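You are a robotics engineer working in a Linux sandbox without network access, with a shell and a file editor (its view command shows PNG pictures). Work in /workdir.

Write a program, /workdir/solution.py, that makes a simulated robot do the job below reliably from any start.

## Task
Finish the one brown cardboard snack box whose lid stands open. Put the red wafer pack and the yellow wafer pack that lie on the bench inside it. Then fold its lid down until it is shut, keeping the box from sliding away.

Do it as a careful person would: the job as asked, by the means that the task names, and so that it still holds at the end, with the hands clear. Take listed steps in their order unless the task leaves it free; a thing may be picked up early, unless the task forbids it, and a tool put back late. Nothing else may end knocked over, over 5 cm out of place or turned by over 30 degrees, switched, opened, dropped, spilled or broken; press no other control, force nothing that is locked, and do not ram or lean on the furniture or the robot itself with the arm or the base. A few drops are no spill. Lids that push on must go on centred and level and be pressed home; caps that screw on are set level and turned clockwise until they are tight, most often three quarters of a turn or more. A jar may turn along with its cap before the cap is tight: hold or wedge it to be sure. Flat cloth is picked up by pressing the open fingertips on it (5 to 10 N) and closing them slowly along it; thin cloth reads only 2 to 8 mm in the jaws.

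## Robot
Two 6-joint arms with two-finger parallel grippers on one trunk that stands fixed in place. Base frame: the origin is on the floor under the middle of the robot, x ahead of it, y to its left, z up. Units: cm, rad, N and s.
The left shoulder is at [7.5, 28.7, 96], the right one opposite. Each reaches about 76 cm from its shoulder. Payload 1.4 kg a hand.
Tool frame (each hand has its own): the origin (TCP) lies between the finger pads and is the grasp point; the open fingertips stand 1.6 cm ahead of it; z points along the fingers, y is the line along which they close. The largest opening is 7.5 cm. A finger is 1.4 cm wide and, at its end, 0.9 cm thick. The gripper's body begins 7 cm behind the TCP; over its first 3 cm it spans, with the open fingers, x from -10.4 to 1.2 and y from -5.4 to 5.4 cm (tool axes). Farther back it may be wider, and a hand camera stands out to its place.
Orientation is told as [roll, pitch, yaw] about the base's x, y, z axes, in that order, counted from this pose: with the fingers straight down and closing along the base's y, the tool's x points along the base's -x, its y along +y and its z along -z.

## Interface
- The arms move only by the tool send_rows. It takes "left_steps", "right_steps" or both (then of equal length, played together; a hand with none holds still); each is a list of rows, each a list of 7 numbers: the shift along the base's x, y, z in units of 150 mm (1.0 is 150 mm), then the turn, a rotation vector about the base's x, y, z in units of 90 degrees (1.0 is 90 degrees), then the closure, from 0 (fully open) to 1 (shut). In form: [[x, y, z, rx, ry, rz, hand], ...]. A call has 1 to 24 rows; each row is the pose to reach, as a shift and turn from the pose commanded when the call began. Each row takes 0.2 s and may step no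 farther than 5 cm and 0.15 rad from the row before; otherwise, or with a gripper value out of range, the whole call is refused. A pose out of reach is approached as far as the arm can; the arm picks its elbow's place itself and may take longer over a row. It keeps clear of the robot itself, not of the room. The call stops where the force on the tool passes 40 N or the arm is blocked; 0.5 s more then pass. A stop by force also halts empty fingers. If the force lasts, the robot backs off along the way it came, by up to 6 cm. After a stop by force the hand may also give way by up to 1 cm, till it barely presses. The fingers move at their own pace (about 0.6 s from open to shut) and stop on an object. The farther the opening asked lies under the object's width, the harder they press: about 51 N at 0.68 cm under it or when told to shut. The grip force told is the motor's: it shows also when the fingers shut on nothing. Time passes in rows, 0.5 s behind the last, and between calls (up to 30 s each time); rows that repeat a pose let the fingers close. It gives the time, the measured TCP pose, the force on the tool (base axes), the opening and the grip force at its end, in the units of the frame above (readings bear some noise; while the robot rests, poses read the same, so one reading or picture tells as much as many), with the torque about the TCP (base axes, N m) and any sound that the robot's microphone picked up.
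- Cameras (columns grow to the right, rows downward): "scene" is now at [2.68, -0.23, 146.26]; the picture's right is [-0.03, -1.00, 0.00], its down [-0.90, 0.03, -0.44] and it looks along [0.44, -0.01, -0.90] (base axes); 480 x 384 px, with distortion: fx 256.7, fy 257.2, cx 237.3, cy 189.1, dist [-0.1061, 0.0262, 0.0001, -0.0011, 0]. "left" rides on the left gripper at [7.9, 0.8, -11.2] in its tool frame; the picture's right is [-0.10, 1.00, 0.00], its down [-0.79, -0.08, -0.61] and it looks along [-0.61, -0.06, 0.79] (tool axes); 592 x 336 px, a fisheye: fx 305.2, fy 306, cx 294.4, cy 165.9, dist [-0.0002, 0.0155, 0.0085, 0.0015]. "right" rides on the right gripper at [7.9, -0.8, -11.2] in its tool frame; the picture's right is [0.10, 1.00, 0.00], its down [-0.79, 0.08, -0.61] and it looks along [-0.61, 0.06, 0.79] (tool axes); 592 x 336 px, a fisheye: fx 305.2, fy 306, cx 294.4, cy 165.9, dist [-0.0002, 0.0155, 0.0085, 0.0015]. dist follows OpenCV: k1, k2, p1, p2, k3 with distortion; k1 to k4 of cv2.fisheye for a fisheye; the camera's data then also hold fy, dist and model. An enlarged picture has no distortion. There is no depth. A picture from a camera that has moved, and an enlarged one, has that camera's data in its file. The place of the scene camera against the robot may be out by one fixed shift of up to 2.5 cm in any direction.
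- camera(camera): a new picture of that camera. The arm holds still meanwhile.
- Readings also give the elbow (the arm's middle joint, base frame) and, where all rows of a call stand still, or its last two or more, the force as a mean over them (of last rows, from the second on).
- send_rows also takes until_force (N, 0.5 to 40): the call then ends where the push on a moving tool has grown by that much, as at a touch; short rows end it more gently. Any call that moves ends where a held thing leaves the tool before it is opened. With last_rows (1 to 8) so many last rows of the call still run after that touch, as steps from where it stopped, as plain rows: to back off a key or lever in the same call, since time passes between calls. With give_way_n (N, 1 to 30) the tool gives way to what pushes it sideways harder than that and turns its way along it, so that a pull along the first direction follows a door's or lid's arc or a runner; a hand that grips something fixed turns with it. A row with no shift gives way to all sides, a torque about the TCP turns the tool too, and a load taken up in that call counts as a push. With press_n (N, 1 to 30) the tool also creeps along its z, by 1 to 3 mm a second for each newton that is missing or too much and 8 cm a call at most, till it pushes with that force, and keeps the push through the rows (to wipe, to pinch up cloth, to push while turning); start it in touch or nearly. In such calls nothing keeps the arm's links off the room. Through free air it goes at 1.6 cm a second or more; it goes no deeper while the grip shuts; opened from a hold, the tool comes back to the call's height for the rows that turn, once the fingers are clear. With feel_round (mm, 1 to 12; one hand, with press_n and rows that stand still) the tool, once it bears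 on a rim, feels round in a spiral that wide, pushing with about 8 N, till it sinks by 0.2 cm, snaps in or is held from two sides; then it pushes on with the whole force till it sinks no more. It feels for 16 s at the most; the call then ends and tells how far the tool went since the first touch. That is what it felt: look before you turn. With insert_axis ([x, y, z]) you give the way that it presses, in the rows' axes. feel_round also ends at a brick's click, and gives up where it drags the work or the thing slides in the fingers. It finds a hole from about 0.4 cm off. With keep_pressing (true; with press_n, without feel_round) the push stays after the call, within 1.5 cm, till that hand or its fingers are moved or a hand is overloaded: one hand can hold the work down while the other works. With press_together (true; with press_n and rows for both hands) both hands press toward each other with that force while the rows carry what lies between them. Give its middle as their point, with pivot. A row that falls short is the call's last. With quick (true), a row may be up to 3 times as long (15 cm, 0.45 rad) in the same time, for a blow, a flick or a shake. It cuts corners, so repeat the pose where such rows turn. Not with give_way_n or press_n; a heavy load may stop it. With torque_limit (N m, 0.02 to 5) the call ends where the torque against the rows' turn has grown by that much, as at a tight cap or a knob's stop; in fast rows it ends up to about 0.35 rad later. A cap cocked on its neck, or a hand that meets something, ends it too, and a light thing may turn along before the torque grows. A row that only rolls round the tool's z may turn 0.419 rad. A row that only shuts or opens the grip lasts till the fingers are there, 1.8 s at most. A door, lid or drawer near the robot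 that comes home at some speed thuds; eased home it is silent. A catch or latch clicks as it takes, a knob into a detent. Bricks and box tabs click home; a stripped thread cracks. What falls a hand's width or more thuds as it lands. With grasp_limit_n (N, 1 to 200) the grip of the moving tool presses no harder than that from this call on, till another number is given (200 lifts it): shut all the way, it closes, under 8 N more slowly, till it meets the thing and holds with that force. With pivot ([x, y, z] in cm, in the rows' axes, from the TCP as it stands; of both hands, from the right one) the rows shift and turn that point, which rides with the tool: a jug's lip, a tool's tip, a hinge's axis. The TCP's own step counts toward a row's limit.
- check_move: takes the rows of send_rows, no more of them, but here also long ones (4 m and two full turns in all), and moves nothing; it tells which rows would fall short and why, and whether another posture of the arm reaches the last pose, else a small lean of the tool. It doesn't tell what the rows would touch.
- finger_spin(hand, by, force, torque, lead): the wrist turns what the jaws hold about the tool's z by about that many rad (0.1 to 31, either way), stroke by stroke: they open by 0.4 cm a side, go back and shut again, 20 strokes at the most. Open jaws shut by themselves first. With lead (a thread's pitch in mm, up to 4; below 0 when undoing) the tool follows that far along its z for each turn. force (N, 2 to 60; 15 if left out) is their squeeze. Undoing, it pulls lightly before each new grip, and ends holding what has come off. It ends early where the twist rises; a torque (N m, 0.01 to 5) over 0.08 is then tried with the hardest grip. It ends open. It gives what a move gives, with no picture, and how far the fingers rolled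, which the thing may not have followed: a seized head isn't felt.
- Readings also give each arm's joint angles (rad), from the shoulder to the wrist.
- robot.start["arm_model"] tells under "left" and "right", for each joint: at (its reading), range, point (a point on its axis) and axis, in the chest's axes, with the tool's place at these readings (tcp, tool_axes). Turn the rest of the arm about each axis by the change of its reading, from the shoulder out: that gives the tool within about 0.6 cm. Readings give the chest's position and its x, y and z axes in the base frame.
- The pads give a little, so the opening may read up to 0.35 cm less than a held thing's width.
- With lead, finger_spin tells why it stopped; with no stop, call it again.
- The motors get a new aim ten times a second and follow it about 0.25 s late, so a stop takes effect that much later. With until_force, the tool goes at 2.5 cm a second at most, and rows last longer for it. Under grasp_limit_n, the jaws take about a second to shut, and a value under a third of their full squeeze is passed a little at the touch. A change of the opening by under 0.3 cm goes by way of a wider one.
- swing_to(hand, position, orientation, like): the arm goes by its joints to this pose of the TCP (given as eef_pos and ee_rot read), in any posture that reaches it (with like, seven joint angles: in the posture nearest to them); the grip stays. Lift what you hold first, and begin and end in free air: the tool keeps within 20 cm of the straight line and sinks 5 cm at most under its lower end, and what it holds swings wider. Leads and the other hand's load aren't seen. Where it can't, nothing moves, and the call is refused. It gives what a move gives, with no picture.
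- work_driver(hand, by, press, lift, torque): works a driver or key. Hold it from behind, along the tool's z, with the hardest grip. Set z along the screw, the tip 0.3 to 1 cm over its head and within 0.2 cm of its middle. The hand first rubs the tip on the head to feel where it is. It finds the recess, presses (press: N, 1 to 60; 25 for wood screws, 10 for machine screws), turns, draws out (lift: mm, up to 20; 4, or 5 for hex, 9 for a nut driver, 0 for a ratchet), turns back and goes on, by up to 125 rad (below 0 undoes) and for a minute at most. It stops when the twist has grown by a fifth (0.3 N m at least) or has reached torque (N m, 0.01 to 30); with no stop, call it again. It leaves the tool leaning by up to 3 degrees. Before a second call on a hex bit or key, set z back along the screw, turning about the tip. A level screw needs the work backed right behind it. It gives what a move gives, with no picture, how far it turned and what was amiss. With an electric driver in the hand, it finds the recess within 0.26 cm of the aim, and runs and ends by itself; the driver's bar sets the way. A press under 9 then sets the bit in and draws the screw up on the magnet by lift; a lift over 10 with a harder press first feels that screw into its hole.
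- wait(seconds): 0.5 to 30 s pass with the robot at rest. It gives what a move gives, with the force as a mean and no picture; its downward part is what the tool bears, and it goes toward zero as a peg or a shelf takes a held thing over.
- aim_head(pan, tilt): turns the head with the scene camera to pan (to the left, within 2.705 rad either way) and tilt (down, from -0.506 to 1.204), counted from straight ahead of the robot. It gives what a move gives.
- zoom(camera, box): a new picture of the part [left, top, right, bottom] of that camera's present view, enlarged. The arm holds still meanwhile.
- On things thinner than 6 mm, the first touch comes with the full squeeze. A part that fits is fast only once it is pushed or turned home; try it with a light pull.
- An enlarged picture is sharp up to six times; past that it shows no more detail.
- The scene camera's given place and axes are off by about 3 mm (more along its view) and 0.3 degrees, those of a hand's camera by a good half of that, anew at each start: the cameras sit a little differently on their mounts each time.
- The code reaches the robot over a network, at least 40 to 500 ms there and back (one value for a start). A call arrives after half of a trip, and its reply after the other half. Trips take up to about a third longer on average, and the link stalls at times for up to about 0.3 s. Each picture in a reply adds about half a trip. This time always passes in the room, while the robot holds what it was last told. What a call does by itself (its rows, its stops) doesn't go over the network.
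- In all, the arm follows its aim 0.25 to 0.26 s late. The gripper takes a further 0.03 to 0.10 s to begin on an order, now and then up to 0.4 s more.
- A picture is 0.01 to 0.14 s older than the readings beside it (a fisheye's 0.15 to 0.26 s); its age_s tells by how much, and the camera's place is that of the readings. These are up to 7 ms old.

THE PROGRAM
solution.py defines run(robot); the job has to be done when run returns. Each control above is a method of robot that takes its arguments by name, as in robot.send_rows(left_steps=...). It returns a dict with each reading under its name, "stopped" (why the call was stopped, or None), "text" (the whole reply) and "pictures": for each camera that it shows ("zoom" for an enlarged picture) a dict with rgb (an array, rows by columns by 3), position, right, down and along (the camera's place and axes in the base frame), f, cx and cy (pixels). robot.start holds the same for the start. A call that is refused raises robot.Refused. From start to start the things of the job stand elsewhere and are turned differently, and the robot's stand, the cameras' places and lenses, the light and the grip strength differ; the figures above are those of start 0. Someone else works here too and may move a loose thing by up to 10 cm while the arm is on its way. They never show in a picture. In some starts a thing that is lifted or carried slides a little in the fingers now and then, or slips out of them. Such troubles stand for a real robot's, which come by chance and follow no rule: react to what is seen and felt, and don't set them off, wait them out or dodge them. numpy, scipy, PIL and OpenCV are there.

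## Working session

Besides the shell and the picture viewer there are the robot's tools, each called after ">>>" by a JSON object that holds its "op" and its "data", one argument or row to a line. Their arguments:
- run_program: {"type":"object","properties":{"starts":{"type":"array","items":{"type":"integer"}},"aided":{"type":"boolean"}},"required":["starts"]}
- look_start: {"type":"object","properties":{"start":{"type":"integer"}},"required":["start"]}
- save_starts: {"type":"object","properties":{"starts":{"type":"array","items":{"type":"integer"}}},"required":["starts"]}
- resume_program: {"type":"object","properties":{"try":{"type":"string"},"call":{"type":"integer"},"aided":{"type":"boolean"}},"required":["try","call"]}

Start 0 reads:
time: 0.0
left_eef_pos: [26.02, 8.5, 100.49]
left_ee_rot: [0.0, -0.007, -0.005]
left_ft_force: [-0.8, 0.3, -0.1]
left_ft_torque: [0.01, -0.02, -0.02]
left_width: 7.52
left_finger_force: 0.1
left_joint angles: [0.724, 0.202, 0.0, 1.501, 1.431, 1.576, 0.721]
left_elbow: [11.75, 24.97, 121.91]
right_eef_pos: [24.61, -48.33, 100.18]
right_ee_rot: [-0.012, 0.0, 0.002]
right_ft_force: [-0.2, 0.6, -0.8]
right_ft_torque: [-0.03, 0.02, 0.02]
right_width: 7.5
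right_finger_force: 0.1
right_joint angles: [-0.667, 0.08, 0.0, 1.656, 1.398, 1.581, -0.668]
right_elbow: [9.32, -32.5, 122.42]
chest position: [0.01, -0.0, 96.0]
chest axes: [[1.0, -0.0002, 0.0], [0.0002, 1.0, 0.0], [0.0, 0.0, 1.0]]
head pan, tilt: [-0.031, 1.117]
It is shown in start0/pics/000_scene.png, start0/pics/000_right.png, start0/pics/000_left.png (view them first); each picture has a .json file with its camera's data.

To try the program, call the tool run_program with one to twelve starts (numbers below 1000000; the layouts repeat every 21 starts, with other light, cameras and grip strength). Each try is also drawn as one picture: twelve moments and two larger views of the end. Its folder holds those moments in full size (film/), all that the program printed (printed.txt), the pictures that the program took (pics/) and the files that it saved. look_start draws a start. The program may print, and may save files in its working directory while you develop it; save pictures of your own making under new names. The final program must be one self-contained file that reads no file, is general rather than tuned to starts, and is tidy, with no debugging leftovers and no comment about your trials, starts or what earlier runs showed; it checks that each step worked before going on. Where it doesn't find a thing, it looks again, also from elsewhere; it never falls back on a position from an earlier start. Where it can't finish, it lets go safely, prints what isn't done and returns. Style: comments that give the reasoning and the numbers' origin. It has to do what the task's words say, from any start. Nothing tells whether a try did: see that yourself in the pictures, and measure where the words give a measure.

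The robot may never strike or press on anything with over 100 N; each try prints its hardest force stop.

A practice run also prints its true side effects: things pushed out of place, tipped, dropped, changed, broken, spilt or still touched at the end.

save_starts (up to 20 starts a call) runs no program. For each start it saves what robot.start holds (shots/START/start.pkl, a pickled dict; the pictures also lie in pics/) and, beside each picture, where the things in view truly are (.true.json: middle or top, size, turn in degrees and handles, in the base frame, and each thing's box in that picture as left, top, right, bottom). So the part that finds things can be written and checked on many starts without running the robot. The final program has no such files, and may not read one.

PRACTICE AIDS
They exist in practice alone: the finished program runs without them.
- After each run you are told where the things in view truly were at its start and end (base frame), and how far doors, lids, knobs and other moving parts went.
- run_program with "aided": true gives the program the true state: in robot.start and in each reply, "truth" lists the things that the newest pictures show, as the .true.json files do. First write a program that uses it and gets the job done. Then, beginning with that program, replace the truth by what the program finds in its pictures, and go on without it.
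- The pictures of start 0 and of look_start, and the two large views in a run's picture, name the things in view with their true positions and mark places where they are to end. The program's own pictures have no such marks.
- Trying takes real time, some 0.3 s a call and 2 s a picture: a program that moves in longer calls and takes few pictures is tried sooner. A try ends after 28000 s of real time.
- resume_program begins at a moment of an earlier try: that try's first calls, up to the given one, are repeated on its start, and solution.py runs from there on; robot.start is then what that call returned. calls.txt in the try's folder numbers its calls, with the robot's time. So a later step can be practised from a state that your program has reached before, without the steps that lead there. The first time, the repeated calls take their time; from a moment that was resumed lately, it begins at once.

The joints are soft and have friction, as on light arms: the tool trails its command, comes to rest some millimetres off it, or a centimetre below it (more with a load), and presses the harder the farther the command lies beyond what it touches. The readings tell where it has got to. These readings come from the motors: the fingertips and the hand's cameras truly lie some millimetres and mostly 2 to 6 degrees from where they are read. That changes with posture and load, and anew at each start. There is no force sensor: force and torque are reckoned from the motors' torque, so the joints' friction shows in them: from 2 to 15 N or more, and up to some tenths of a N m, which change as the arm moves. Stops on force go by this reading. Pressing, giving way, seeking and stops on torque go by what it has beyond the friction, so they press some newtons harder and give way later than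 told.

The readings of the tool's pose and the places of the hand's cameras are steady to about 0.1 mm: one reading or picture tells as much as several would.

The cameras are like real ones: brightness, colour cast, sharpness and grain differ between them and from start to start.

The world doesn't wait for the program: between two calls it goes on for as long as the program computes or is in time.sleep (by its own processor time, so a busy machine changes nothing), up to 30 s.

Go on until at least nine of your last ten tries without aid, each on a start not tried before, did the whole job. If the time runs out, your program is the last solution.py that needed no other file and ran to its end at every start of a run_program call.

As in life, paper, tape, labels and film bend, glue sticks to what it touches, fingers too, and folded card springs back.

```bash
cd /workdir; ls -laR . | head -50; cat start0/pics/*.json; nproc; free -g; python3 -c "import cv2, scipy, numpy; print(cv2.__version__, scipy.__version__, numpy.__version__)"; pip list 2>/dev/null
```

```text
.:
total 16
drwxr-xr-x  4 agent agent 4096 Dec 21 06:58 .
drwxr-xr-x 22 root  root  4096 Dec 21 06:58 ..
drwxr-xr-x  2 agent agent 4096 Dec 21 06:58 pics
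drwxr-xr-x  3 agent agent 4096 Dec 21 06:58 start0

./pics:
total 8
drwxr-xr-x 2 agent agent 4096 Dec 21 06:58 .
drwxr-xr-x 4 agent agent 4096 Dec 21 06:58 ..

./start0:
total 12
drwxr-xr-x 3 agent agent 4096 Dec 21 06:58 .
drwxr-xr-x 4 agent agent 4096 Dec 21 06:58 ..
drwxr-xr-x 2 agent agent 4096 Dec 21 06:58 pics

./start0/pics:
total 748
drwxr-xr-x 2 agent agent   4096 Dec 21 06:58 .
drwxr-xr-x 3 agent agent   4096 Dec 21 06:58 ..
-rw-r--r-- 1 agent agent    271 Jan  1  1970 000_left.json
-rw-r--r-- 1 agent agent 247082 Jan  1  1970 000_left.png
-rw-r--r-- 1 agent agent    272 Jan  1  1970 000_right.json
-rw-r--r-- 1 agent agent 243161 Jan  1  1970 000_right.png
-rw-r--r-- 1 agent agent    274 Jan  1  1970 000_scene.json
-rw-r--r-- 1 agent agent 246770 Jan  1  1970 000_scene.png
{"position": [17.98, 9.36, 111.75], "right": [0.1038, 0.9946, -0.0004], "down": [0.782, -0.0813, 0.618], "along": [0.6147, -0.0644, -0.7861], "f": 305.2, "cx": 294.4, "cy": 165.9, "fy": 306.0, "dist": [-0.0002, 0.0155, 0.0085, 0.0015], "model": "fisheye", "age_s": 0.206}{"position": [16.78, -48.91, 111.48], "right": [-0.0992, 0.995, -0.013], "down": [0.7871, 0.0865, 0.6109], "along": [0.6089, 0.0504, -0.7916], "f": 305.2, "cx": 294.4, "cy": 165.9, "fy": 306.0, "dist": [-0.0002, 0.0155, 0.0085, 0.0015], "model": "fisheye", "age_s": 0.218}{"position": [2.68, -0.23, 146.26], "right": [-0.0321, -0.9995, 0.0], "down": [-0.8984, 0.0289, -0.4382], "along": [0.438, -0.0141, -0.8989], "f": 256.7, "cx": 237.3, "cy": 189.1, "fy": 257.2, "dist": [-0.1061, 0.0262, 0.0001, -0.0011, 0], "model": "radial", "age_s": 0.042}2
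               total        used        free      shared  buff/cache   available
Mem:               3           0           3           0           0           3
Swap:              0           0           0
4.12.0 1.16.1 2.3.5
```

View /workdir/start0/pics/000_scene.png

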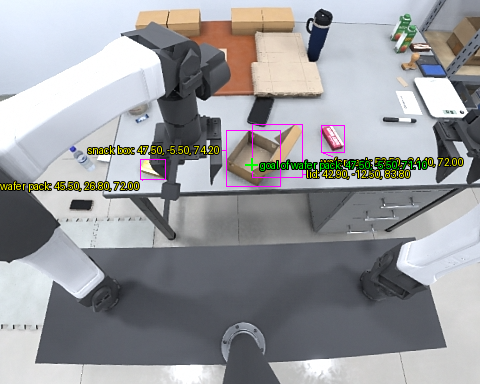

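View /workdir/start0/pics/000_right.png

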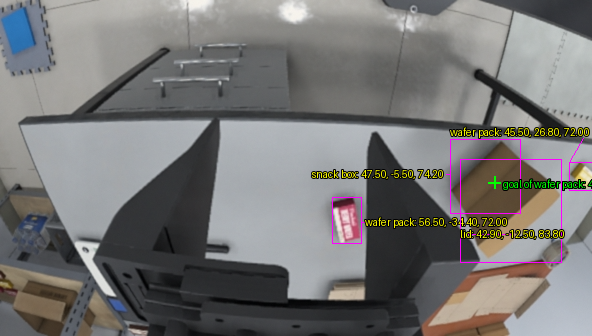

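View /workdir/start0/pics/000_left.png

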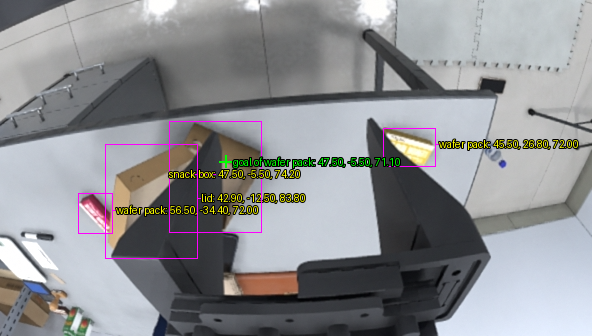

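>>> {"op": "save_starts", "data": {
  "starts": [0,1,2,3,4,5,6,7,8,9,10,11,12,13,14,15,16,17,18,19]
}}

```text
shots/0: start.pkl, pics/000_scene.true.json, pics/000_right.true.json, pics/000_left.true.json
shots/1: start.pkl, pics/000_scene.true.json, pics/000_right.true.json, pics/000_left.true.json
shots/2: start.pkl, pics/000_scene.true.json, pics/000_right.true.json, pics/000_left.true.json
shots/3: start.pkl, pics/000_scene.true.json, pics/000_right.true.json, pics/000_left.true.json
shots/4: start.pkl, pics/000_scene.true.json, pics/000_right.true.json, pics/000_left.true.json
shots/5: start.pkl, pics/000_scene.true.json, pics/000_right.true.json, pics/000_left.true.json
shots/6: start.pkl, pics/000_scene.true.json, pics/000_right.true.json, pics/000_left.true.json
shots/7: start.pkl, pics/000_scene.true.json, pics/000_right.true.json, pics/000_left.true.json
shots/8: start.pkl, pics/000_scene.true.json, pics/000_right.true.json, pics/000_left.true.json
shots/9: start.pkl, pics/000_scene.true.json, pics/000_right.true.json, pics/000_left.true.json
shots/10: start.pkl, pics/000_scene.true.json, pics/000_right.true.json, pics/000_left.true.json
shots/11: start.pkl, pics/000_scene.true.json, pics/000_right.true.json, pics/000_left.true.json
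shots/12: start.pkl, pics/000_scene.true.json, pics/000_right.true.json, pics/000_left.true.json
shots/13: start.pkl, pics/000_scene.true.json, pics/000_right.true.json, pics/000_left.true.json
shots/14: start.pkl, pics/000_scene.true.json, pics/000_right.true.json, pics/000_left.true.json
shots/15: start.pkl, pics/000_scene.true.json, pics/000_right.true.json, pics/000_left.true.json
shots/16: start.pkl, pics/000_scene.true.json, pics/000_right.true.json, pics/000_left.true.json
shots/17: start.pkl, pics/000_scene.true.json, pics/000_right.true.json, pics/000_left.true.json
shots/18: start.pkl, pics/000_scene.true.json, pics/000_right.true.json, pics/000_left.true.json
shots/19: start.pkl, pics/000_scene.true.json, pics/000_right.true.json, pics/000_left.true.json
```

>>> {"op": "look_start", "data": {
  "start": 1
}}

```text
time: 0.0
left_eef_pos: [28.99, 16.67, 100.46]
left_ee_rot: [0.003, -0.005, -0.002]
left_ft_force: [-0.5, -0.2, 0.7]
left_ft_torque: [0.0, -0.02, -0.02]
left_width: 7.52
left_finger_force: 0.0
left_joint angles: [0.456, 0.124, 0.0, 1.595, 1.419, 1.576, 0.456]
left_elbow: [10.53, 27.57, 122.16]
right_eef_pos: [28.07, -43.84, 100.22]
right_ee_rot: [-0.014, -0.002, -0.003]
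right_ft_force: [0.6, 0.3, -1.1]
right_ft_torque: [-0.03, -0.01, -0.02]
right_width: 7.51
right_finger_force: 0.1
right_joint angles: [-0.476, 0.096, 0.0, 1.635, 1.401, 1.583, -0.473]
right_elbow: [10.11, -32.07, 122.36]
chest position: [-0.01, 0.01, 95.99]
chest axes: [[1.0, -0.0002, 0.0], [0.0002, 1.0, 0.0], [0.0, 0.0, 1.0]]
head pan, tilt: [-0.073, 0.967]
pictures: runs/002_start1/pics/000_scene.png, runs/002_start1/pics/000_right.png, runs/002_start1/pics/000_left.png
```

```bash
cd /workdir; ls -R shots/0; cat shots/0/pics/000_scene.true.json; echo; python3 -c "
import pickle
d=pickle.load(open('shots/0/start.pkl','rb'))
def show(d,ind=0):
    for k,v in d.items():
        if isinstance(v,dict): print(' '*ind+k); show(v,ind+2)
        elif hasattr(v,'shape'): print(' '*ind+k,v.shape)
        else: print(' '*ind+k,repr(v))
show(d)
"
```

```text
shots/0:
pics
start.pkl

shots/0/pics:
000_left.json
000_left.png
000_left.true.json
000_right.json
000_right.png
000_right.true.json
000_scene.json
000_scene.png
000_scene.true.json
{"time_s": 0.0, "things": [{"name": "wafer pack", "centre": [56.5, -34.4, 72.0], "size": [9.2, 4.0, 2.0], "yaw": 17.0, "tilt": 0, "foot_top_z": [71.0, 73.0], "box": [321, 125, 344, 152]}, {"name": "snack box", "top": [47.5, -5.5, 71.1], "size": [12.9, 11.0], "yaw": 147.0}, {"name": "wafer pack", "centre": [45.5, 26.8, 72.0], "size": [9.2, 4.0, 2.0], "yaw": -109.0, "tilt": 0, "foot_top_z": [71.0, 73.0], "box": [140, 159, 165, 179]}, {"name": "lid", "centre": [42.9, -12.5, 83.8], "handles": [[42.5, -13.1, 89.2]], "moves": "turns", "axis": [0.83, -0.55, 0.0], "pivot": [44.3, -10.3, 77.5], "now": 117.4, "shut_open": [0.0, 115.0], "box": [252, 124, 302, 177]}, {"name": "snack box", "centre": [47.5, -5.5, 74.2], "size": [13.7, 11.6, 6.5], "yaw": 147.0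, "tilt": 0, "foot_top_z": [71.0, 77.5], "box": [226, 130, 280, 186]}]}
stopped None
text 'time: 0.0\nleft_eef_pos: [26.02, 8.5, 100.49]\nleft_ee_rot: [0.0, -0.007, -0.005]\nleft_ft_force: [-0.8, 0.3, -0.1]\nleft_ft_torque: [0.01, -0.02, -0.02]\nleft_width: 7.52\nleft_finger_force: 0.1\nleft_joint angles: [0.724, 0.202, 0.0, 1.501, 1.431, 1.576, 0.721]\nleft_elbow: [11.75, 24.97, 121.91]\nright_eef_pos: [24.61, -48.33, 100.18]\nright_ee_rot: [-0.012, 0.0, 0.002]\nright_ft_force: [-0.2, 0.6, -0.8]\nright_ft_torque: [-0.03, 0.02, 0.02]\nright_width: 7.5\nright_finger_force: 0.1\nright_joint angles: [-0.667, 0.08, 0.0, 1.656, 1.398, 1.581, -0.668]\nright_elbow: [9.32, -32.5, 122.42]\nchest position: [0.01, -0.0, 96.0]\nchest axes: [[1.0, -0.0002, 0.0], [0.0002, 1.0, 0.0], [0.0, 0.0, 1.0]]\nhead pan, tilt: [-0.031, 1.117]'
time 0.0
left_eef_pos [26.02, 8.5, 100.49]
left_ee_rot [0.0, -0.007, -0.005]
left_ft_force [-0.8, 0.3, -0.1]
left_ft_torque [0.01, -0.02, -0.02]
left_width 7.52
left_finger_force 0.1
left_joint angles [0.724, 0.202, 0.0, 1.501, 1.431, 1.576, 0.721]
left_elbow [11.75, 24.97, 121.91]
right_eef_pos [24.61, -48.33, 100.18]
right_ee_rot [-0.012, 0.0, 0.002]
right_ft_force [-0.2, 0.6, -0.8]
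right_ft_torque [-0.03, 0.02, 0.02]
right_width 7.5
right_finger_force 0.1
right_joint angles [-0.667, 0.08, 0.0, 1.656, 1.398, 1.581, -0.668]
right_elbow [9.32, -32.5, 122.42]
chest position [0.01, -0.0, 96.0]
chest axes [[1.0, -0.0002, 0.0], [0.0002, 1.0, 0.0], [0.0, 0.0, 1.0]]
head pan, tilt [-0.031, 1.117]
pictures
  scene
    position (3,)
    right (3,)
    down (3,)
    along (3,)
    f 256.7
    cx 237.3
    cy 189.1
    fy 257.2
    dist (5,)
    model 'radial'
    age_s 0.042
    rgb (384, 480, 3)
  right
    position (3,)
    right (3,)
    down (3,)
    along (3,)
    f 305.2
    cx 294.4
    cy 165.9
    fy 306.0
    dist (4,)
    model 'fisheye'
    age_s 0.218
    rgb (336, 592, 3)
  left
    position (3,)
    right (3,)
    down (3,)
    along (3,)
    f 305.2
    cx 294.4
    cy 165.9
    fy 306.0
    dist (4,)
    model 'fisheye'
    age_s 0.206
    rgb (336, 592, 3)
arm_model
  left
    at [0.72518, 0.20316, 0.0, 1.50081, 1.43204, 1.57533, 0.71995]
    range [[-2.58309, 3.01942], [-1.53589, 2.05949], [0.0, 0.0], [0.03491, 3.05433], [-1.53589, 1.53589], [0.03491, 3.10669], [-2.05949, 2.05949]]
    point [[6.0, 30.0, -4.09], [7.5, 28.67, 0.0], [7.5, 28.67, 0.0], [11.48, 25.14, 25.86], [30.25, 8.5, 28.55], [33.24, 5.86, 21.17], [30.31, 8.48, 17.62]]
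    axis [[0.0, 0.0, -1.0], [0.6632, 0.7484, 0.0], [0.0, 0.0, 0.0], [0.6632, 0.7484, 0.0], [0.6632, 0.7484, 0.0], [0.7484, -0.6632, 0.0057], [-0.0072, 0.0004, 1.0]]
    slides [False, False, False, False, False, False, False]
    tcp [26.0, 8.49, 4.49]
    tool_axes [[-1.0, 0.0051, -0.0072], [0.0051, 1.0, -0.0004], [0.0072, -0.0004, -1.0]]
  right
    at [-0.66602, 0.07941, 0.0, 1.65684, 1.39818, 1.58074, -0.66881]
    range [[-2.58309, 3.01942], [-1.53589, 2.05949], [0.0, 0.0], [0.03491, 3.05433], [-1.53589, 1.53589], [0.03491, 3.10669], [-2.05949, 2.05949]]
    point [[6.0, -30.0, -4.09], [7.57, -31.23, 0.0], [7.57, -31.23, 0.0], [9.22, -32.53, 26.32], [29.0, -48.07, 28.2], [32.15, -50.54, 20.83], [29.04, -48.15, 17.27]]
    axis [[0.0, 0.0, 1.0], [0.6178, 0.7863, 0.0], [0.0, 0.0, 0.0], [0.6178, 0.7863, 0.0], [0.6178, 0.7863, 0.0], [-0.7863, 0.6178, -0.0071], [-0.0006, -0.0122, -0.9999]]
    slides [False, False, False, False, False, False, False]
    tcp [24.63, -48.32, 4.17]
    tool_axes [[-1.0, -0.0027, 0.0006], [-0.0027, 0.9999, -0.0122], [-0.0006, -0.0122, -0.9999]]
```

>>> {"op": "save_starts", "data": {
  "starts": [20,21,22,23,24,25,26,27,28,29,30,31,32,33,34,35,36,37,38,39]
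}}

```text
shots/20: start.pkl, pics/000_scene.true.json, pics/000_right.true.json, pics/000_left.true.json
shots/21: start.pkl, pics/000_scene.true.json, pics/000_right.true.json, pics/000_left.true.json
shots/22: start.pkl, pics/000_scene.true.json, pics/000_right.true.json, pics/000_left.true.json
shots/23: start.pkl, pics/000_scene.true.json, pics/000_right.true.json, pics/000_left.true.json
shots/24: start.pkl, pics/000_scene.true.json, pics/000_right.true.json, pics/000_left.true.json
shots/25: start.pkl, pics/000_scene.true.json, pics/000_right.true.json, pics/000_left.true.json
shots/26: start.pkl, pics/000_scene.true.json, pics/000_right.true.json, pics/000_left.true.json
shots/27: start.pkl, pics/000_scene.true.json, pics/000_right.true.json, pics/000_left.true.json
shots/28: start.pkl, pics/000_scene.true.json, pics/000_right.true.json, pics/000_left.true.json
shots/29: start.pkl, pics/000_scene.true.json, pics/000_right.true.json, pics/000_left.true.json
shots/30: start.pkl, pics/000_scene.true.json, pics/000_right.true.json, pics/000_left.true.json
shots/31: start.pkl, pics/000_scene.true.json, pics/000_right.true.json, pics/000_left.true.json
shots/32: start.pkl, pics/000_scene.true.json, pics/000_right.true.json, pics/000_left.true.json
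shots/33: start.pkl, pics/000_scene.true.json, pics/000_right.true.json, pics/000_left.true.json
shots/34: start.pkl, pics/000_scene.true.json, pics/000_right.true.json, pics/000_left.true.json
shots/35: start.pkl, pics/000_scene.true.json, pics/000_right.true.json, pics/000_left.true.json
shots/36: start.pkl, pics/000_scene.true.json, pics/000_right.true.json, pics/000_left.true.json
shots/37: start.pkl, pics/000_scene.true.json, pics/000_right.true.json, pics/000_left.true.json
shots/38: start.pkl, pics/000_scene.true.json, pics/000_right.true.json, pics/000_left.true.json
shots/39: start.pkl, pics/000_scene.true.json, pics/000_right.true.json, pics/000_left.true.json
```

```bash
cd /workdir; cat > tab.py <<'E'
import json,pickle,sys,glob
for s in range(40):
    T={}
    d=pickle.load(open(f'shots/{s}/start.pkl','rb'))
    th=json.load(open(f'shots/{s}/pics/000_scene.true.json'))['things']
    o=f"{s:2d} "
    for t in th:
        if t['name']=='wafer pack': o+=f"W{t['centre']} {t['size']} y{t['yaw']:.0f} | "
    for t in th:
        if t['name']=='snack box' and 'centre' in t: o+=f"B{t['centre']} {t['size']} y{t['yaw']:.0f} | "
    for t in th:
        if t['name']=='lid': o+=f"L piv{t['pivot']} ax{t['axis']} {t['now']} {t['shut_open']}| "
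    o+=str([t['name'] for t in th if t['name'] not in('wafer pack','snack box','lid')])
    print(o)
    print('     ',d['left_eef_pos'],d['right_eef_pos'],d['head pan, tilt'],d['pictures']['scene']['position'],d['chest position'])
E
python3 tab.py
python3 - <<'E'
from PIL import Image
for k in range(2):
    W=Image.new('RGB',(480*4,384*3))
    for i in range(12):
        s=k*12+i
        W.paste(Image.open(f'/workdir/shots/{s}/pics/000_scene.png'),(480*(i%4),384*(i//4)))
    W.save(f'/workdir/pics/m{k}.png')
E
```

```text
 0 W[56.5, -34.4, 72.0] [9.2, 4.0, 2.0] y17 | W[45.5, 26.8, 72.0] [9.2, 4.0, 2.0] y-109 | B[47.5, -5.5, 74.2] [13.7, 11.6, 6.5] y147 | L piv[44.3, -10.3, 77.5] ax[0.83, -0.55, 0.0] 117.4 [0.0, 115.0]| []
      [26.02, 8.5, 100.49] [24.61, -48.33, 100.18] [-0.031, 1.117] [  2.68  -0.23 146.26] [0.01, -0.0, 96.0]
 1 W[48.3, -8.0, 72.0] [9.2, 4.0, 2.0] y55 | W[57.7, 20.9, 72.0] [9.2, 4.0, 2.0] y-57 | B[56.4, 6.5, 74.2] [13.7, 11.6, 6.5] y-168 | L piv[57.6, 0.8, 77.5] ax[0.98, 0.2, 0.0] 117.4 [0.0, 115.0]| []
      [28.99, 16.67, 100.46] [28.07, -43.84, 100.22] [-0.073, 0.967] [  3.96  -0.64 147.44] [-0.01, 0.01, 95.99]
 2 W[43.5, -27.8, 72.0] [9.2, 4.0, 2.0] y-46 | W[56.1, 13.7, 72.0] [9.2, 4.0, 2.0] y107 | B[43.9, -7.9, 74.2] [13.7, 11.6, 6.5] y-118 | L piv[49.0, -10.6, 77.5] ax[0.47, 0.89, 0.0] 117.3 [0.0, 115.0]| []
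      [26.5, 7.2, 100.67] [27.95, -18.21, 100.47] [-0.209, 0.937] [  4.03  -1.84 147.72] [-0.0, -0.0, 96.0]
 3 W[62.7, -29.8, 72.0] [9.2, 4.0, 2.0] y32 | W[49.5, 17.0, 72.0] [9.2, 4.0, 2.0] y-93 | B[58.1, -3.6, 74.2] [13.7, 11.6, 6.5] y-1 | L piv[58.2, 2.2, 77.5] ax[-1.0, 0.02, 0.0] 117.4 [0.0, 115.0]| []
      [26.3, 7.85, 100.5] [24.98, -47.99, 100.3] [-0.038, 0.979] [  3.87  -0.33 147.34] [0.0, 0.01, 96.0]
 4 W[50.0, -22.2, 72.0] [9.2, 4.0, 2.0] y-156 | W[61.0, 8.4, 72.0] [9.2, 4.0, 2.0] y50 | B[50.9, -7.0, 74.2] [13.7, 11.6, 6.5] y-111 | L piv[56.3, -9.0, 77.5] ax[0.35, 0.94, 0.0] 117.4 [0.0, 115.0]| []
      [25.55, 9.77, 100.35] [31.8, -23.38, 100.52] [0.103, 1.119] [  2.63   0.75 146.24] [-0.0, -0.0, 96.0]
 5 W[64.3, -27.4, 72.0] [9.2, 4.0, 2.0] y76 | W[65.4, 20.1, 72.0] [9.2, 4.0, 2.0] y165 | B[50.0, 3.8, 74.2] [13.7, 11.6, 6.5] y-156 | L piv[52.3, -1.5, 77.5] ax[0.92, 0.4, 0.0] 117.3 [0.0, 115.0]| []
      [25.87, 9.12, 100.45] [26.56, -45.64, 100.1] [0.14, 0.867] [  4.65   1.29 148.34] [-0.0, -0.0, 96.0]
 6 W[57.5, -30.7, 72.0] [9.2, 4.0, 2.0] y-26 | W[59.5, 21.7, 72.0] [9.2, 4.0, 2.0] y-66 | B[53.1, -7.1, 74.2] [13.7, 11.6, 6.5] y27 | L piv[50.5, -2.0, 77.5] ax[-0.89, -0.45, 0.0] 117.4 [0.0, 115.0]| []
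      [26.51, 6.93, 100.4] [24.33, -48.57, 100.46] [-0.014, 0.766] [  5.42  -0.15 149.33] [0.02, -0.01, 96.01]
 7 W[48.5, -31.5, 72.0] [9.2, 4.0, 2.0] y-21 | W[48.1, 18.1, 72.0] [9.2, 4.0, 2.0] y-19 | B[43.3, -7.7, 74.2] [13.7, 11.6, 6.5] y-171 | L piv[44.3, -13.4, 77.5] ax[0.99, 0.16, 0.0] 117.3 [0.0, 115.0]| []
      [26.01, 8.43, 100.49] [23.32, -49.22, 100.29] [0.033, 1.038] [  3.38   0.26 146.86] [0.01, -0.0, 95.99]
 8 W[57.4, -29.8, 72.0] [9.2, 4.0, 2.0] y57 | W[52.1, 26.2, 72.0] [9.2, 4.0, 2.0] y-69 | B[51.1, -1.1, 74.2] [13.7, 11.6, 6.5] y-15 | L piv[52.6, 4.5, 77.5] ax[-0.96, 0.26, 0.0] 117.4 [0.0, 115.0]| []
      [30.93, 12.39, 100.55] [25.86, -46.96, 100.18] [-0.199, 0.981] [  3.7   -1.68 147.33] [0.0, 0.01, 96.01]
 9 W[67.2, -39.1, 72.0] [9.2, 4.0, 2.0] y-50 | W[63.9, 25.6, 72.0] [9.2, 4.0, 2.0] y61 | B[61.3, 7.6, 74.2] [13.7, 11.6, 6.5] y-143 | L piv[64.8, 3.0, 77.5] ax[0.8, 0.61, 0.0] 117.4 [0.0, 115.0]| []
      [30.76, 12.69, 100.53] [26.95, -45.25, 100.28] [-0.106, 1.035] [  3.37  -0.85 146.89] [-0.01, -0.0, 96.01]
10 W[54.6, -7.5, 72.0] [9.2, 4.0, 2.0] y22 | W[63.7, 28.1, 72.0] [9.2, 4.0, 2.0] y-3 | B[55.5, 7.6, 74.2] [13.7, 11.6, 6.5] y158 | L piv[53.4, 2.2, 77.5] ax[0.93, -0.37, 0.0] 117.4 [0.0, 115.0]| []
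      [27.75, 18.32, 100.42] [28.43, -43.15, 100.14] [0.227, 1.066] [  2.96   1.74 146.64] [0.01, -0.01, 95.99]
11 W[43.3, -15.9, 72.0] [9.2, 4.0, 2.0] y-61 | W[45.7, 15.7, 72.0] [9.2, 4.0, 2.0] y140 | B[59.9, 0.6, 74.2] [13.7, 11.6, 6.5] y-8 | L piv[60.7, 6.3, 77.5] ax[-0.99, 0.14, 0.0] 117.4 [0.0, 115.0]| []
      [24.49, 11.83, 103.25] [29.9, -15.6, 100.78] [-0.182, 0.88] [  4.5   -1.68 148.24] [0.01, -0.02, 96.0]
12 W[54.8, -40.3, 72.0] [9.2, 4.0, 2.0] y143 | W[48.1, 22.9, 72.0] [9.2, 4.0, 2.0] y-126 | L piv[64.5, -7.2, 77.5] ax[1.0, 0.09, 0.0] 117.4 [0.0, 115.0]| []
      [25.5, 10.03, 100.5] [30.11, -14.11, 100.47] [-0.276, 1.105] [  2.52  -2.02 146.35] [-0.01, 0.01, 96.0]
13 W[55.6, -33.8, 72.0] [9.2, 4.0, 2.0] y-44 | W[41.0, 27.4, 72.0] [9.2, 4.0, 2.0] y107 | B[52.0, -6.1, 74.2] [13.7, 11.6, 6.5] y-123 | L piv[56.8, -9.2, 77.5] ax[0.54, 0.84, 0.0] 117.4 [0.0, 115.0]| []
      [25.6, 9.19, 100.51] [24.53, -48.28, 100.33] [0.044, 0.848] [  4.88   0.41 148.54] [0.0, 0.02, 96.0]
14 W[45.8, -20.4, 72.0] [9.2, 4.0, 2.0] y129 | W[62.4, 16.0, 72.0] [9.2, 4.0, 2.0] y84 | B[52.6, -0.6, 74.2] [13.7, 11.6, 6.5] y-64 | L piv[57.8, 2.0, 77.5] ax[-0.44, 0.9, 0.0] 117.4 [0.0, 115.0]| []
      [24.48, 11.84, 103.07] [30.35, -13.69, 100.5] [0.138, 0.815] [  5.02   1.34 148.86] [0.0, 0.0, 95.99]
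15 W[57.9, -11.3, 72.0] [9.2, 4.0, 2.0] y61 | W[61.9, 29.1, 72.0] [9.2, 4.0, 2.0] y124 | B[47.3, 2.7, 74.2] [13.7, 11.6, 6.5] y-99 | L piv[53.0, 1.8, 77.5] ax[0.15, 0.99, 0.0] 117.3 [0.0, 115.0]| []
      [29.26, 15.62, 100.49] [27.73, -44.34, 100.21] [-0.096, 1.047] [  3.28  -0.76 146.79] [0.01, 0.0, 96.0]
16 W[52.2, -27.9, 72.0] [9.2, 4.0, 2.0] y-56 | W[66.0, 11.7, 72.0] [9.2, 4.0, 2.0] y141 | B[50.8, 3.8, 74.2] [13.7, 11.6, 6.5] y8 | L piv[50.0, 9.5, 77.5] ax[-0.99, -0.14, 0.0] 117.4 [0.0, 115.0]| []
      [30.09, 14.11, 100.52] [26.07, -46.15, 100.3] [-0.339, 0.904] [  3.96  -3.01 148.01] [-0.0, 0.0, 96.01]
17 W[56.9, -3.1, 72.0] [9.2, 4.0, 2.0] y-5 | W[60.4, 24.4, 72.0] [9.2, 4.0, 2.0] y109 | B[61.3, 9.7, 74.2] [13.7, 11.6, 6.5] y-180 | L piv[61.3, 3.9, 77.5] ax[1.0, 0.01, 0.0] 117.4 [0.0, 115.0]| []
      [28.17, 17.68, 100.36] [28.46, -42.64, 100.2] [0.284, 0.979] [  3.54   2.39 147.34] [0.01, -0.0, 95.99]
18 W[56.1, -26.9, 72.0] [9.2, 4.0, 2.0] y86 | W[51.8, 26.1, 72.0] [9.2, 4.0, 2.0] y91 | B[58.6, 9.3, 74.2] [13.7, 11.6, 6.5] y-90 | L piv[64.4, 9.3, 77.5] ax[-0.01, 1.0, 0.0] 117.4 [0.0, 115.0]| []
      [29.58, 15.62, 100.49] [27.77, -44.0, 100.26] [0.199, 0.735] [  5.4    2.02 149.64] [-0.01, -0.0, 96.0]
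19 W[66.8, -23.6, 72.0] [9.2, 4.0, 2.0] y170 | W[62.4, 22.6, 72.0] [9.2, 4.0, 2.0] y157 | B[52.2, -6.6, 74.2] [13.7, 11.6, 6.5] y-118 | L piv[57.3, -9.3, 77.5] ax[0.47, 0.88, 0.0] 117.4 [0.0, 115.0]| []
      [25.68, 8.97, 100.51] [24.85, -47.89, 100.31] [0.213, 0.803] [  4.97   2.06 148.97] [0.01, 0.01, 95.99]
20 W[42.6, -33.8, 72.0] [9.2, 4.0, 2.0] y-125 | W[60.4, 15.5, 72.0] [9.2, 4.0, 2.0] y-165 | B[51.1, -8.4, 74.2] [13.7, 11.6, 6.5] y-128 | L piv[55.6, -12.0, 77.5] ax[0.62, 0.79, 0.0] 117.4 [0.0, 115.0]| []
      [26.25, 6.94, 100.52] [23.37, -49.34, 100.3] [-0.007, 1.011] [ 3.6300e+00 -6.0000e-02  1.4709e+02] [0.01, 0.0, 96.0]
21 W[56.5, -34.4, 72.0] [9.2, 4.0, 2.0] y17 | W[45.5, 26.8, 72.0] [9.2, 4.0, 2.0] y-109 | B[47.5, -5.5, 74.2] [13.7, 11.6, 6.5] y147 | L piv[44.3, -10.3, 77.5] ax[0.83, -0.55, 0.0] 117.4 [0.0, 115.0]| []
      [25.68, 8.88, 100.52] [24.59, -48.27, 100.23] [0.044, 0.942] [  4.18   0.38 147.66] [0.0, 0.02, 96.01]
22 W[48.3, -8.0, 72.0] [9.2, 4.0, 2.0] y55 | W[57.7, 20.9, 72.0] [9.2, 4.0, 2.0] y-57 | B[56.4, 6.5, 74.2] [13.7, 11.6, 6.5] y-168 | L piv[57.6, 0.8, 77.5] ax[0.98, 0.2, 0.0] 117.4 [0.0, 115.0]| []
      [28.96, 16.56, 100.5] [28.07, -43.87, 100.2] [0.258, 0.845] [  4.59   2.43 148.57] [-0.0, 0.01, 96.0]
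23 W[43.5, -27.8, 72.0] [9.2, 4.0, 2.0] y-46 | W[56.1, 13.7, 72.0] [9.2, 4.0, 2.0] y107 | B[43.9, -7.9, 74.2] [13.7, 11.6, 6.5] y-118 | L piv[49.0, -10.6, 77.5] ax[0.47, 0.89, 0.0] 117.3 [0.0, 115.0]| []
      [25.94, 8.23, 100.53] [32.01, -22.95, 100.47] [-0.075, 1.068] [  3.11  -0.58 146.63] [-0.02, 0.01, 95.99]
24 W[62.7, -29.8, 72.0] [9.2, 4.0, 2.0] y32 | W[49.5, 17.0, 72.0] [9.2, 4.0, 2.0] y-93 | B[58.1, -3.6, 74.2] [13.7, 11.6, 6.5] y-1 | L piv[58.2, 2.2, 77.5] ax[-1.0, 0.02, 0.0] 117.4 [0.0, 115.0]| []
      [25.82, 9.17, 100.49] [24.88, -47.84, 100.22] [0.15, 0.831] [  4.89   1.43 148.69] [0.01, -0.0, 96.0]
25 W[50.0, -22.2, 72.0] [9.2, 4.0, 2.0] y-156 | W[61.0, 8.4, 72.0] [9.2, 4.0, 2.0] y50 | B[50.9, -7.0, 74.2] [13.7, 11.6, 6.5] y-111 | L piv[56.3, -9.0, 77.5] ax[0.35, 0.94, 0.0] 117.4 [0.0, 115.0]| []
      [25.9, 7.75, 100.46] [24.01, -48.86, 100.38] [-0.379, 0.817] [  4.41  -3.58 148.83] [0.0, -0.01, 96.01]
26 W[64.3, -27.4, 72.0] [9.2, 4.0, 2.0] y76 | W[65.4, 20.1, 72.0] [9.2, 4.0, 2.0] y165 | B[50.0, 3.8, 74.2] [13.7, 11.6, 6.5] y-156 | L piv[52.3, -1.5, 77.5] ax[0.92, 0.4, 0.0] 117.3 [0.0, 115.0]| []
      [30.31, 13.72, 100.49] [26.77, -46.02, 100.22] [0.016, 0.981] [3.8700e+00 1.3000e-01 1.4733e+02] [0.02, -0.01, 95.99]
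27 W[57.5, -30.7, 72.0] [9.2, 4.0, 2.0] y-26 | W[59.5, 21.7, 72.0] [9.2, 4.0, 2.0] y-66 | B[53.1, -7.1, 74.2] [13.7, 11.6, 6.5] y27 | L piv[50.5, -2.0, 77.5] ax[-0.89, -0.45, 0.0] 117.4 [0.0, 115.0]| []
      [26.34, 7.61, 100.49] [24.31, -48.51, 100.6] [-0.154, 0.803] [  5.07  -1.5  148.97] [-0.01, -0.0, 96.01]
28 W[48.5, -31.5, 72.0] [9.2, 4.0, 2.0] y-21 | W[48.1, 18.1, 72.0] [9.2, 4.0, 2.0] y-19 | B[43.3, -7.7, 74.2] [13.7, 11.6, 6.5] y-171 | L piv[44.3, -13.4, 77.5] ax[0.99, 0.16, 0.0] 117.3 [0.0, 115.0]| []
      [26.72, 5.93, 100.5] [23.52, -49.76, 100.43] [-0.176, 1.047] [  3.19  -1.39 146.79] [0.0, -0.0, 96.0]
29 W[57.4, -29.8, 72.0] [9.2, 4.0, 2.0] y57 | W[52.1, 26.2, 72.0] [9.2, 4.0, 2.0] y-69 | B[51.1, -1.1, 74.2] [13.7, 11.6, 6.5] y-15 | L piv[52.6, 4.5, 77.5] ax[-0.96, 0.26, 0.0] 117.4 [0.0, 115.0]| []
      [26.28, 7.93, 100.51] [25.61, -46.58, 99.93] [0.124, 1.056] [  3.18   0.97 146.73] [-0.01, 0.02, 96.0]
30 W[67.2, -39.1, 72.0] [9.2, 4.0, 2.0] y-50 | W[63.9, 25.6, 72.0] [9.2, 4.0, 2.0] y61 | B[61.3, 7.6, 74.2] [13.7, 11.6, 6.5] y-143 | L piv[64.8, 3.0, 77.5] ax[0.8, 0.61, 0.0] 117.4 [0.0, 115.0]| []
      [25.51, 9.7, 100.48] [27.24, -45.4, 100.29] [-0.089, 0.768] [  5.37  -0.88 149.31] [0.02, -0.01, 96.01]
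31 W[54.6, -7.5, 72.0] [9.2, 4.0, 2.0] y22 | W[63.7, 28.1, 72.0] [9.2, 4.0, 2.0] y-3 | B[55.5, 7.6, 74.2] [13.7, 11.6, 6.5] y158 | L piv[53.4, 2.2, 77.5] ax[0.93, -0.37, 0.0] 117.4 [0.0, 115.0]| []
      [28.46, 17.18, 100.47] [28.34, -43.08, 100.15] [0.152, 1.037] [  3.32   1.22 146.87] [0.0, 0.0, 96.0]
32 W[43.3, -15.9, 72.0] [9.2, 4.0, 2.0] y-61 | W[45.7, 15.7, 72.0] [9.2, 4.0, 2.0] y140 | B[59.9, 0.6, 74.2] [13.7, 11.6, 6.5] y-8 | L piv[60.7, 6.3, 77.5] ax[-0.99, 0.14, 0.0] 117.4 [0.0, 115.0]| []
      [29.6, 15.3, 100.46] [30.43, -14.5, 100.78] [-0.019, 0.827] [  5.03  -0.19 148.73] [0.0, 0.01, 96.0]
33 W[54.8, -40.3, 72.0] [9.2, 4.0, 2.0] y143 | W[48.1, 22.9, 72.0] [9.2, 4.0, 2.0] y-126 | L piv[64.5, -7.2, 77.5] ax[1.0, 0.09, 0.0] 117.4 [0.0, 115.0]| []
      [26.39, 6.62, 100.56] [25.29, -47.73, 102.36] [-0.058, 0.754] [  5.48  -0.58 149.46] [0.0, 0.01, 96.02]
34 W[55.6, -33.8, 72.0] [9.2, 4.0, 2.0] y-44 | W[41.0, 27.4, 72.0] [9.2, 4.0, 2.0] y107 | B[52.0, -6.1, 74.2] [13.7, 11.6, 6.5] y-123 | L piv[56.8, -9.2, 77.5] ax[0.54, 0.84, 0.0] 117.4 [0.0, 115.0]| []
      [26.6, 5.6, 100.56] [24.56, -48.34, 103.06] [0.154, 0.848] [  4.77   1.46 148.53] [0.01, -0.02, 96.02]
35 W[45.8, -20.4, 72.0] [9.2, 4.0, 2.0] y129 | W[62.4, 16.0, 72.0] [9.2, 4.0, 2.0] y84 | B[52.6, -0.6, 74.2] [13.7, 11.6, 6.5] y-64 | L piv[57.8, 2.0, 77.5] ax[-0.44, 0.9, 0.0] 117.4 [0.0, 115.0]| []
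      [29.61, 15.22, 100.51] [30.02, -14.37, 100.49] [-0.04, 1.009] [  3.63  -0.33 147.1 ] [0.01, 0.02, 95.98]
36 W[57.9, -11.3, 72.0] [9.2, 4.0, 2.0] y61 | W[61.9, 29.1, 72.0] [9.2, 4.0, 2.0] y124 | B[47.3, 2.7, 74.2] [13.7, 11.6, 6.5] y-99 | L piv[53.0, 1.8, 77.5] ax[0.15, 0.99, 0.0] 117.3 [0.0, 115.0]| []
      [29.1, 15.96, 100.47] [27.71, -44.29, 102.83] [0.267, 0.979] [  3.59   2.23 147.35] [0.0, -0.0, 96.0]
37 W[52.2, -27.9, 72.0] [9.2, 4.0, 2.0] y-56 | W[66.0, 11.7, 72.0] [9.2, 4.0, 2.0] y141 | B[50.8, 3.8, 74.2] [13.7, 11.6, 6.5] y8 | L piv[50.0, 9.5, 77.5] ax[-0.99, -0.14, 0.0] 117.4 [0.0, 115.0]| []
      [26.03, 8.49, 100.51] [26.07, -46.16, 100.31] [0.091, 1.119] [  2.65   0.66 146.25] [0.0, -0.03, 96.0]
38 W[56.9, -3.1, 72.0] [9.2, 4.0, 2.0] y-5 | W[60.4, 24.4, 72.0] [9.2, 4.0, 2.0] y109 | B[61.3, 9.7, 74.2] [13.7, 11.6, 6.5] y-180 | L piv[61.3, 3.9, 77.5] ax[1.0, 0.01, 0.0] 117.4 [0.0, 115.0]| []
      [31.16, 23.97, 100.36] [28.56, -42.71, 100.15] [0.086, 0.787] [  5.25   0.84 149.12] [0.01, 0.02, 96.0]
39 W[56.1, -26.9, 72.0] [9.2, 4.0, 2.0] y86 | W[51.8, 26.1, 72.0] [9.2, 4.0, 2.0] y91 | B[58.6, 9.3, 74.2] [13.7, 11.6, 6.5] y-90 | L piv[64.4, 9.3, 77.5] ax[-0.01, 1.0, 0.0] 117.4 [0.0, 115.0]| []
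      [30.14, 14.6, 100.49] [27.83, -44.07, 100.21] [0.08, 0.787] [  5.25   0.8  149.11] [-0.02, -0.0, 96.03]
```

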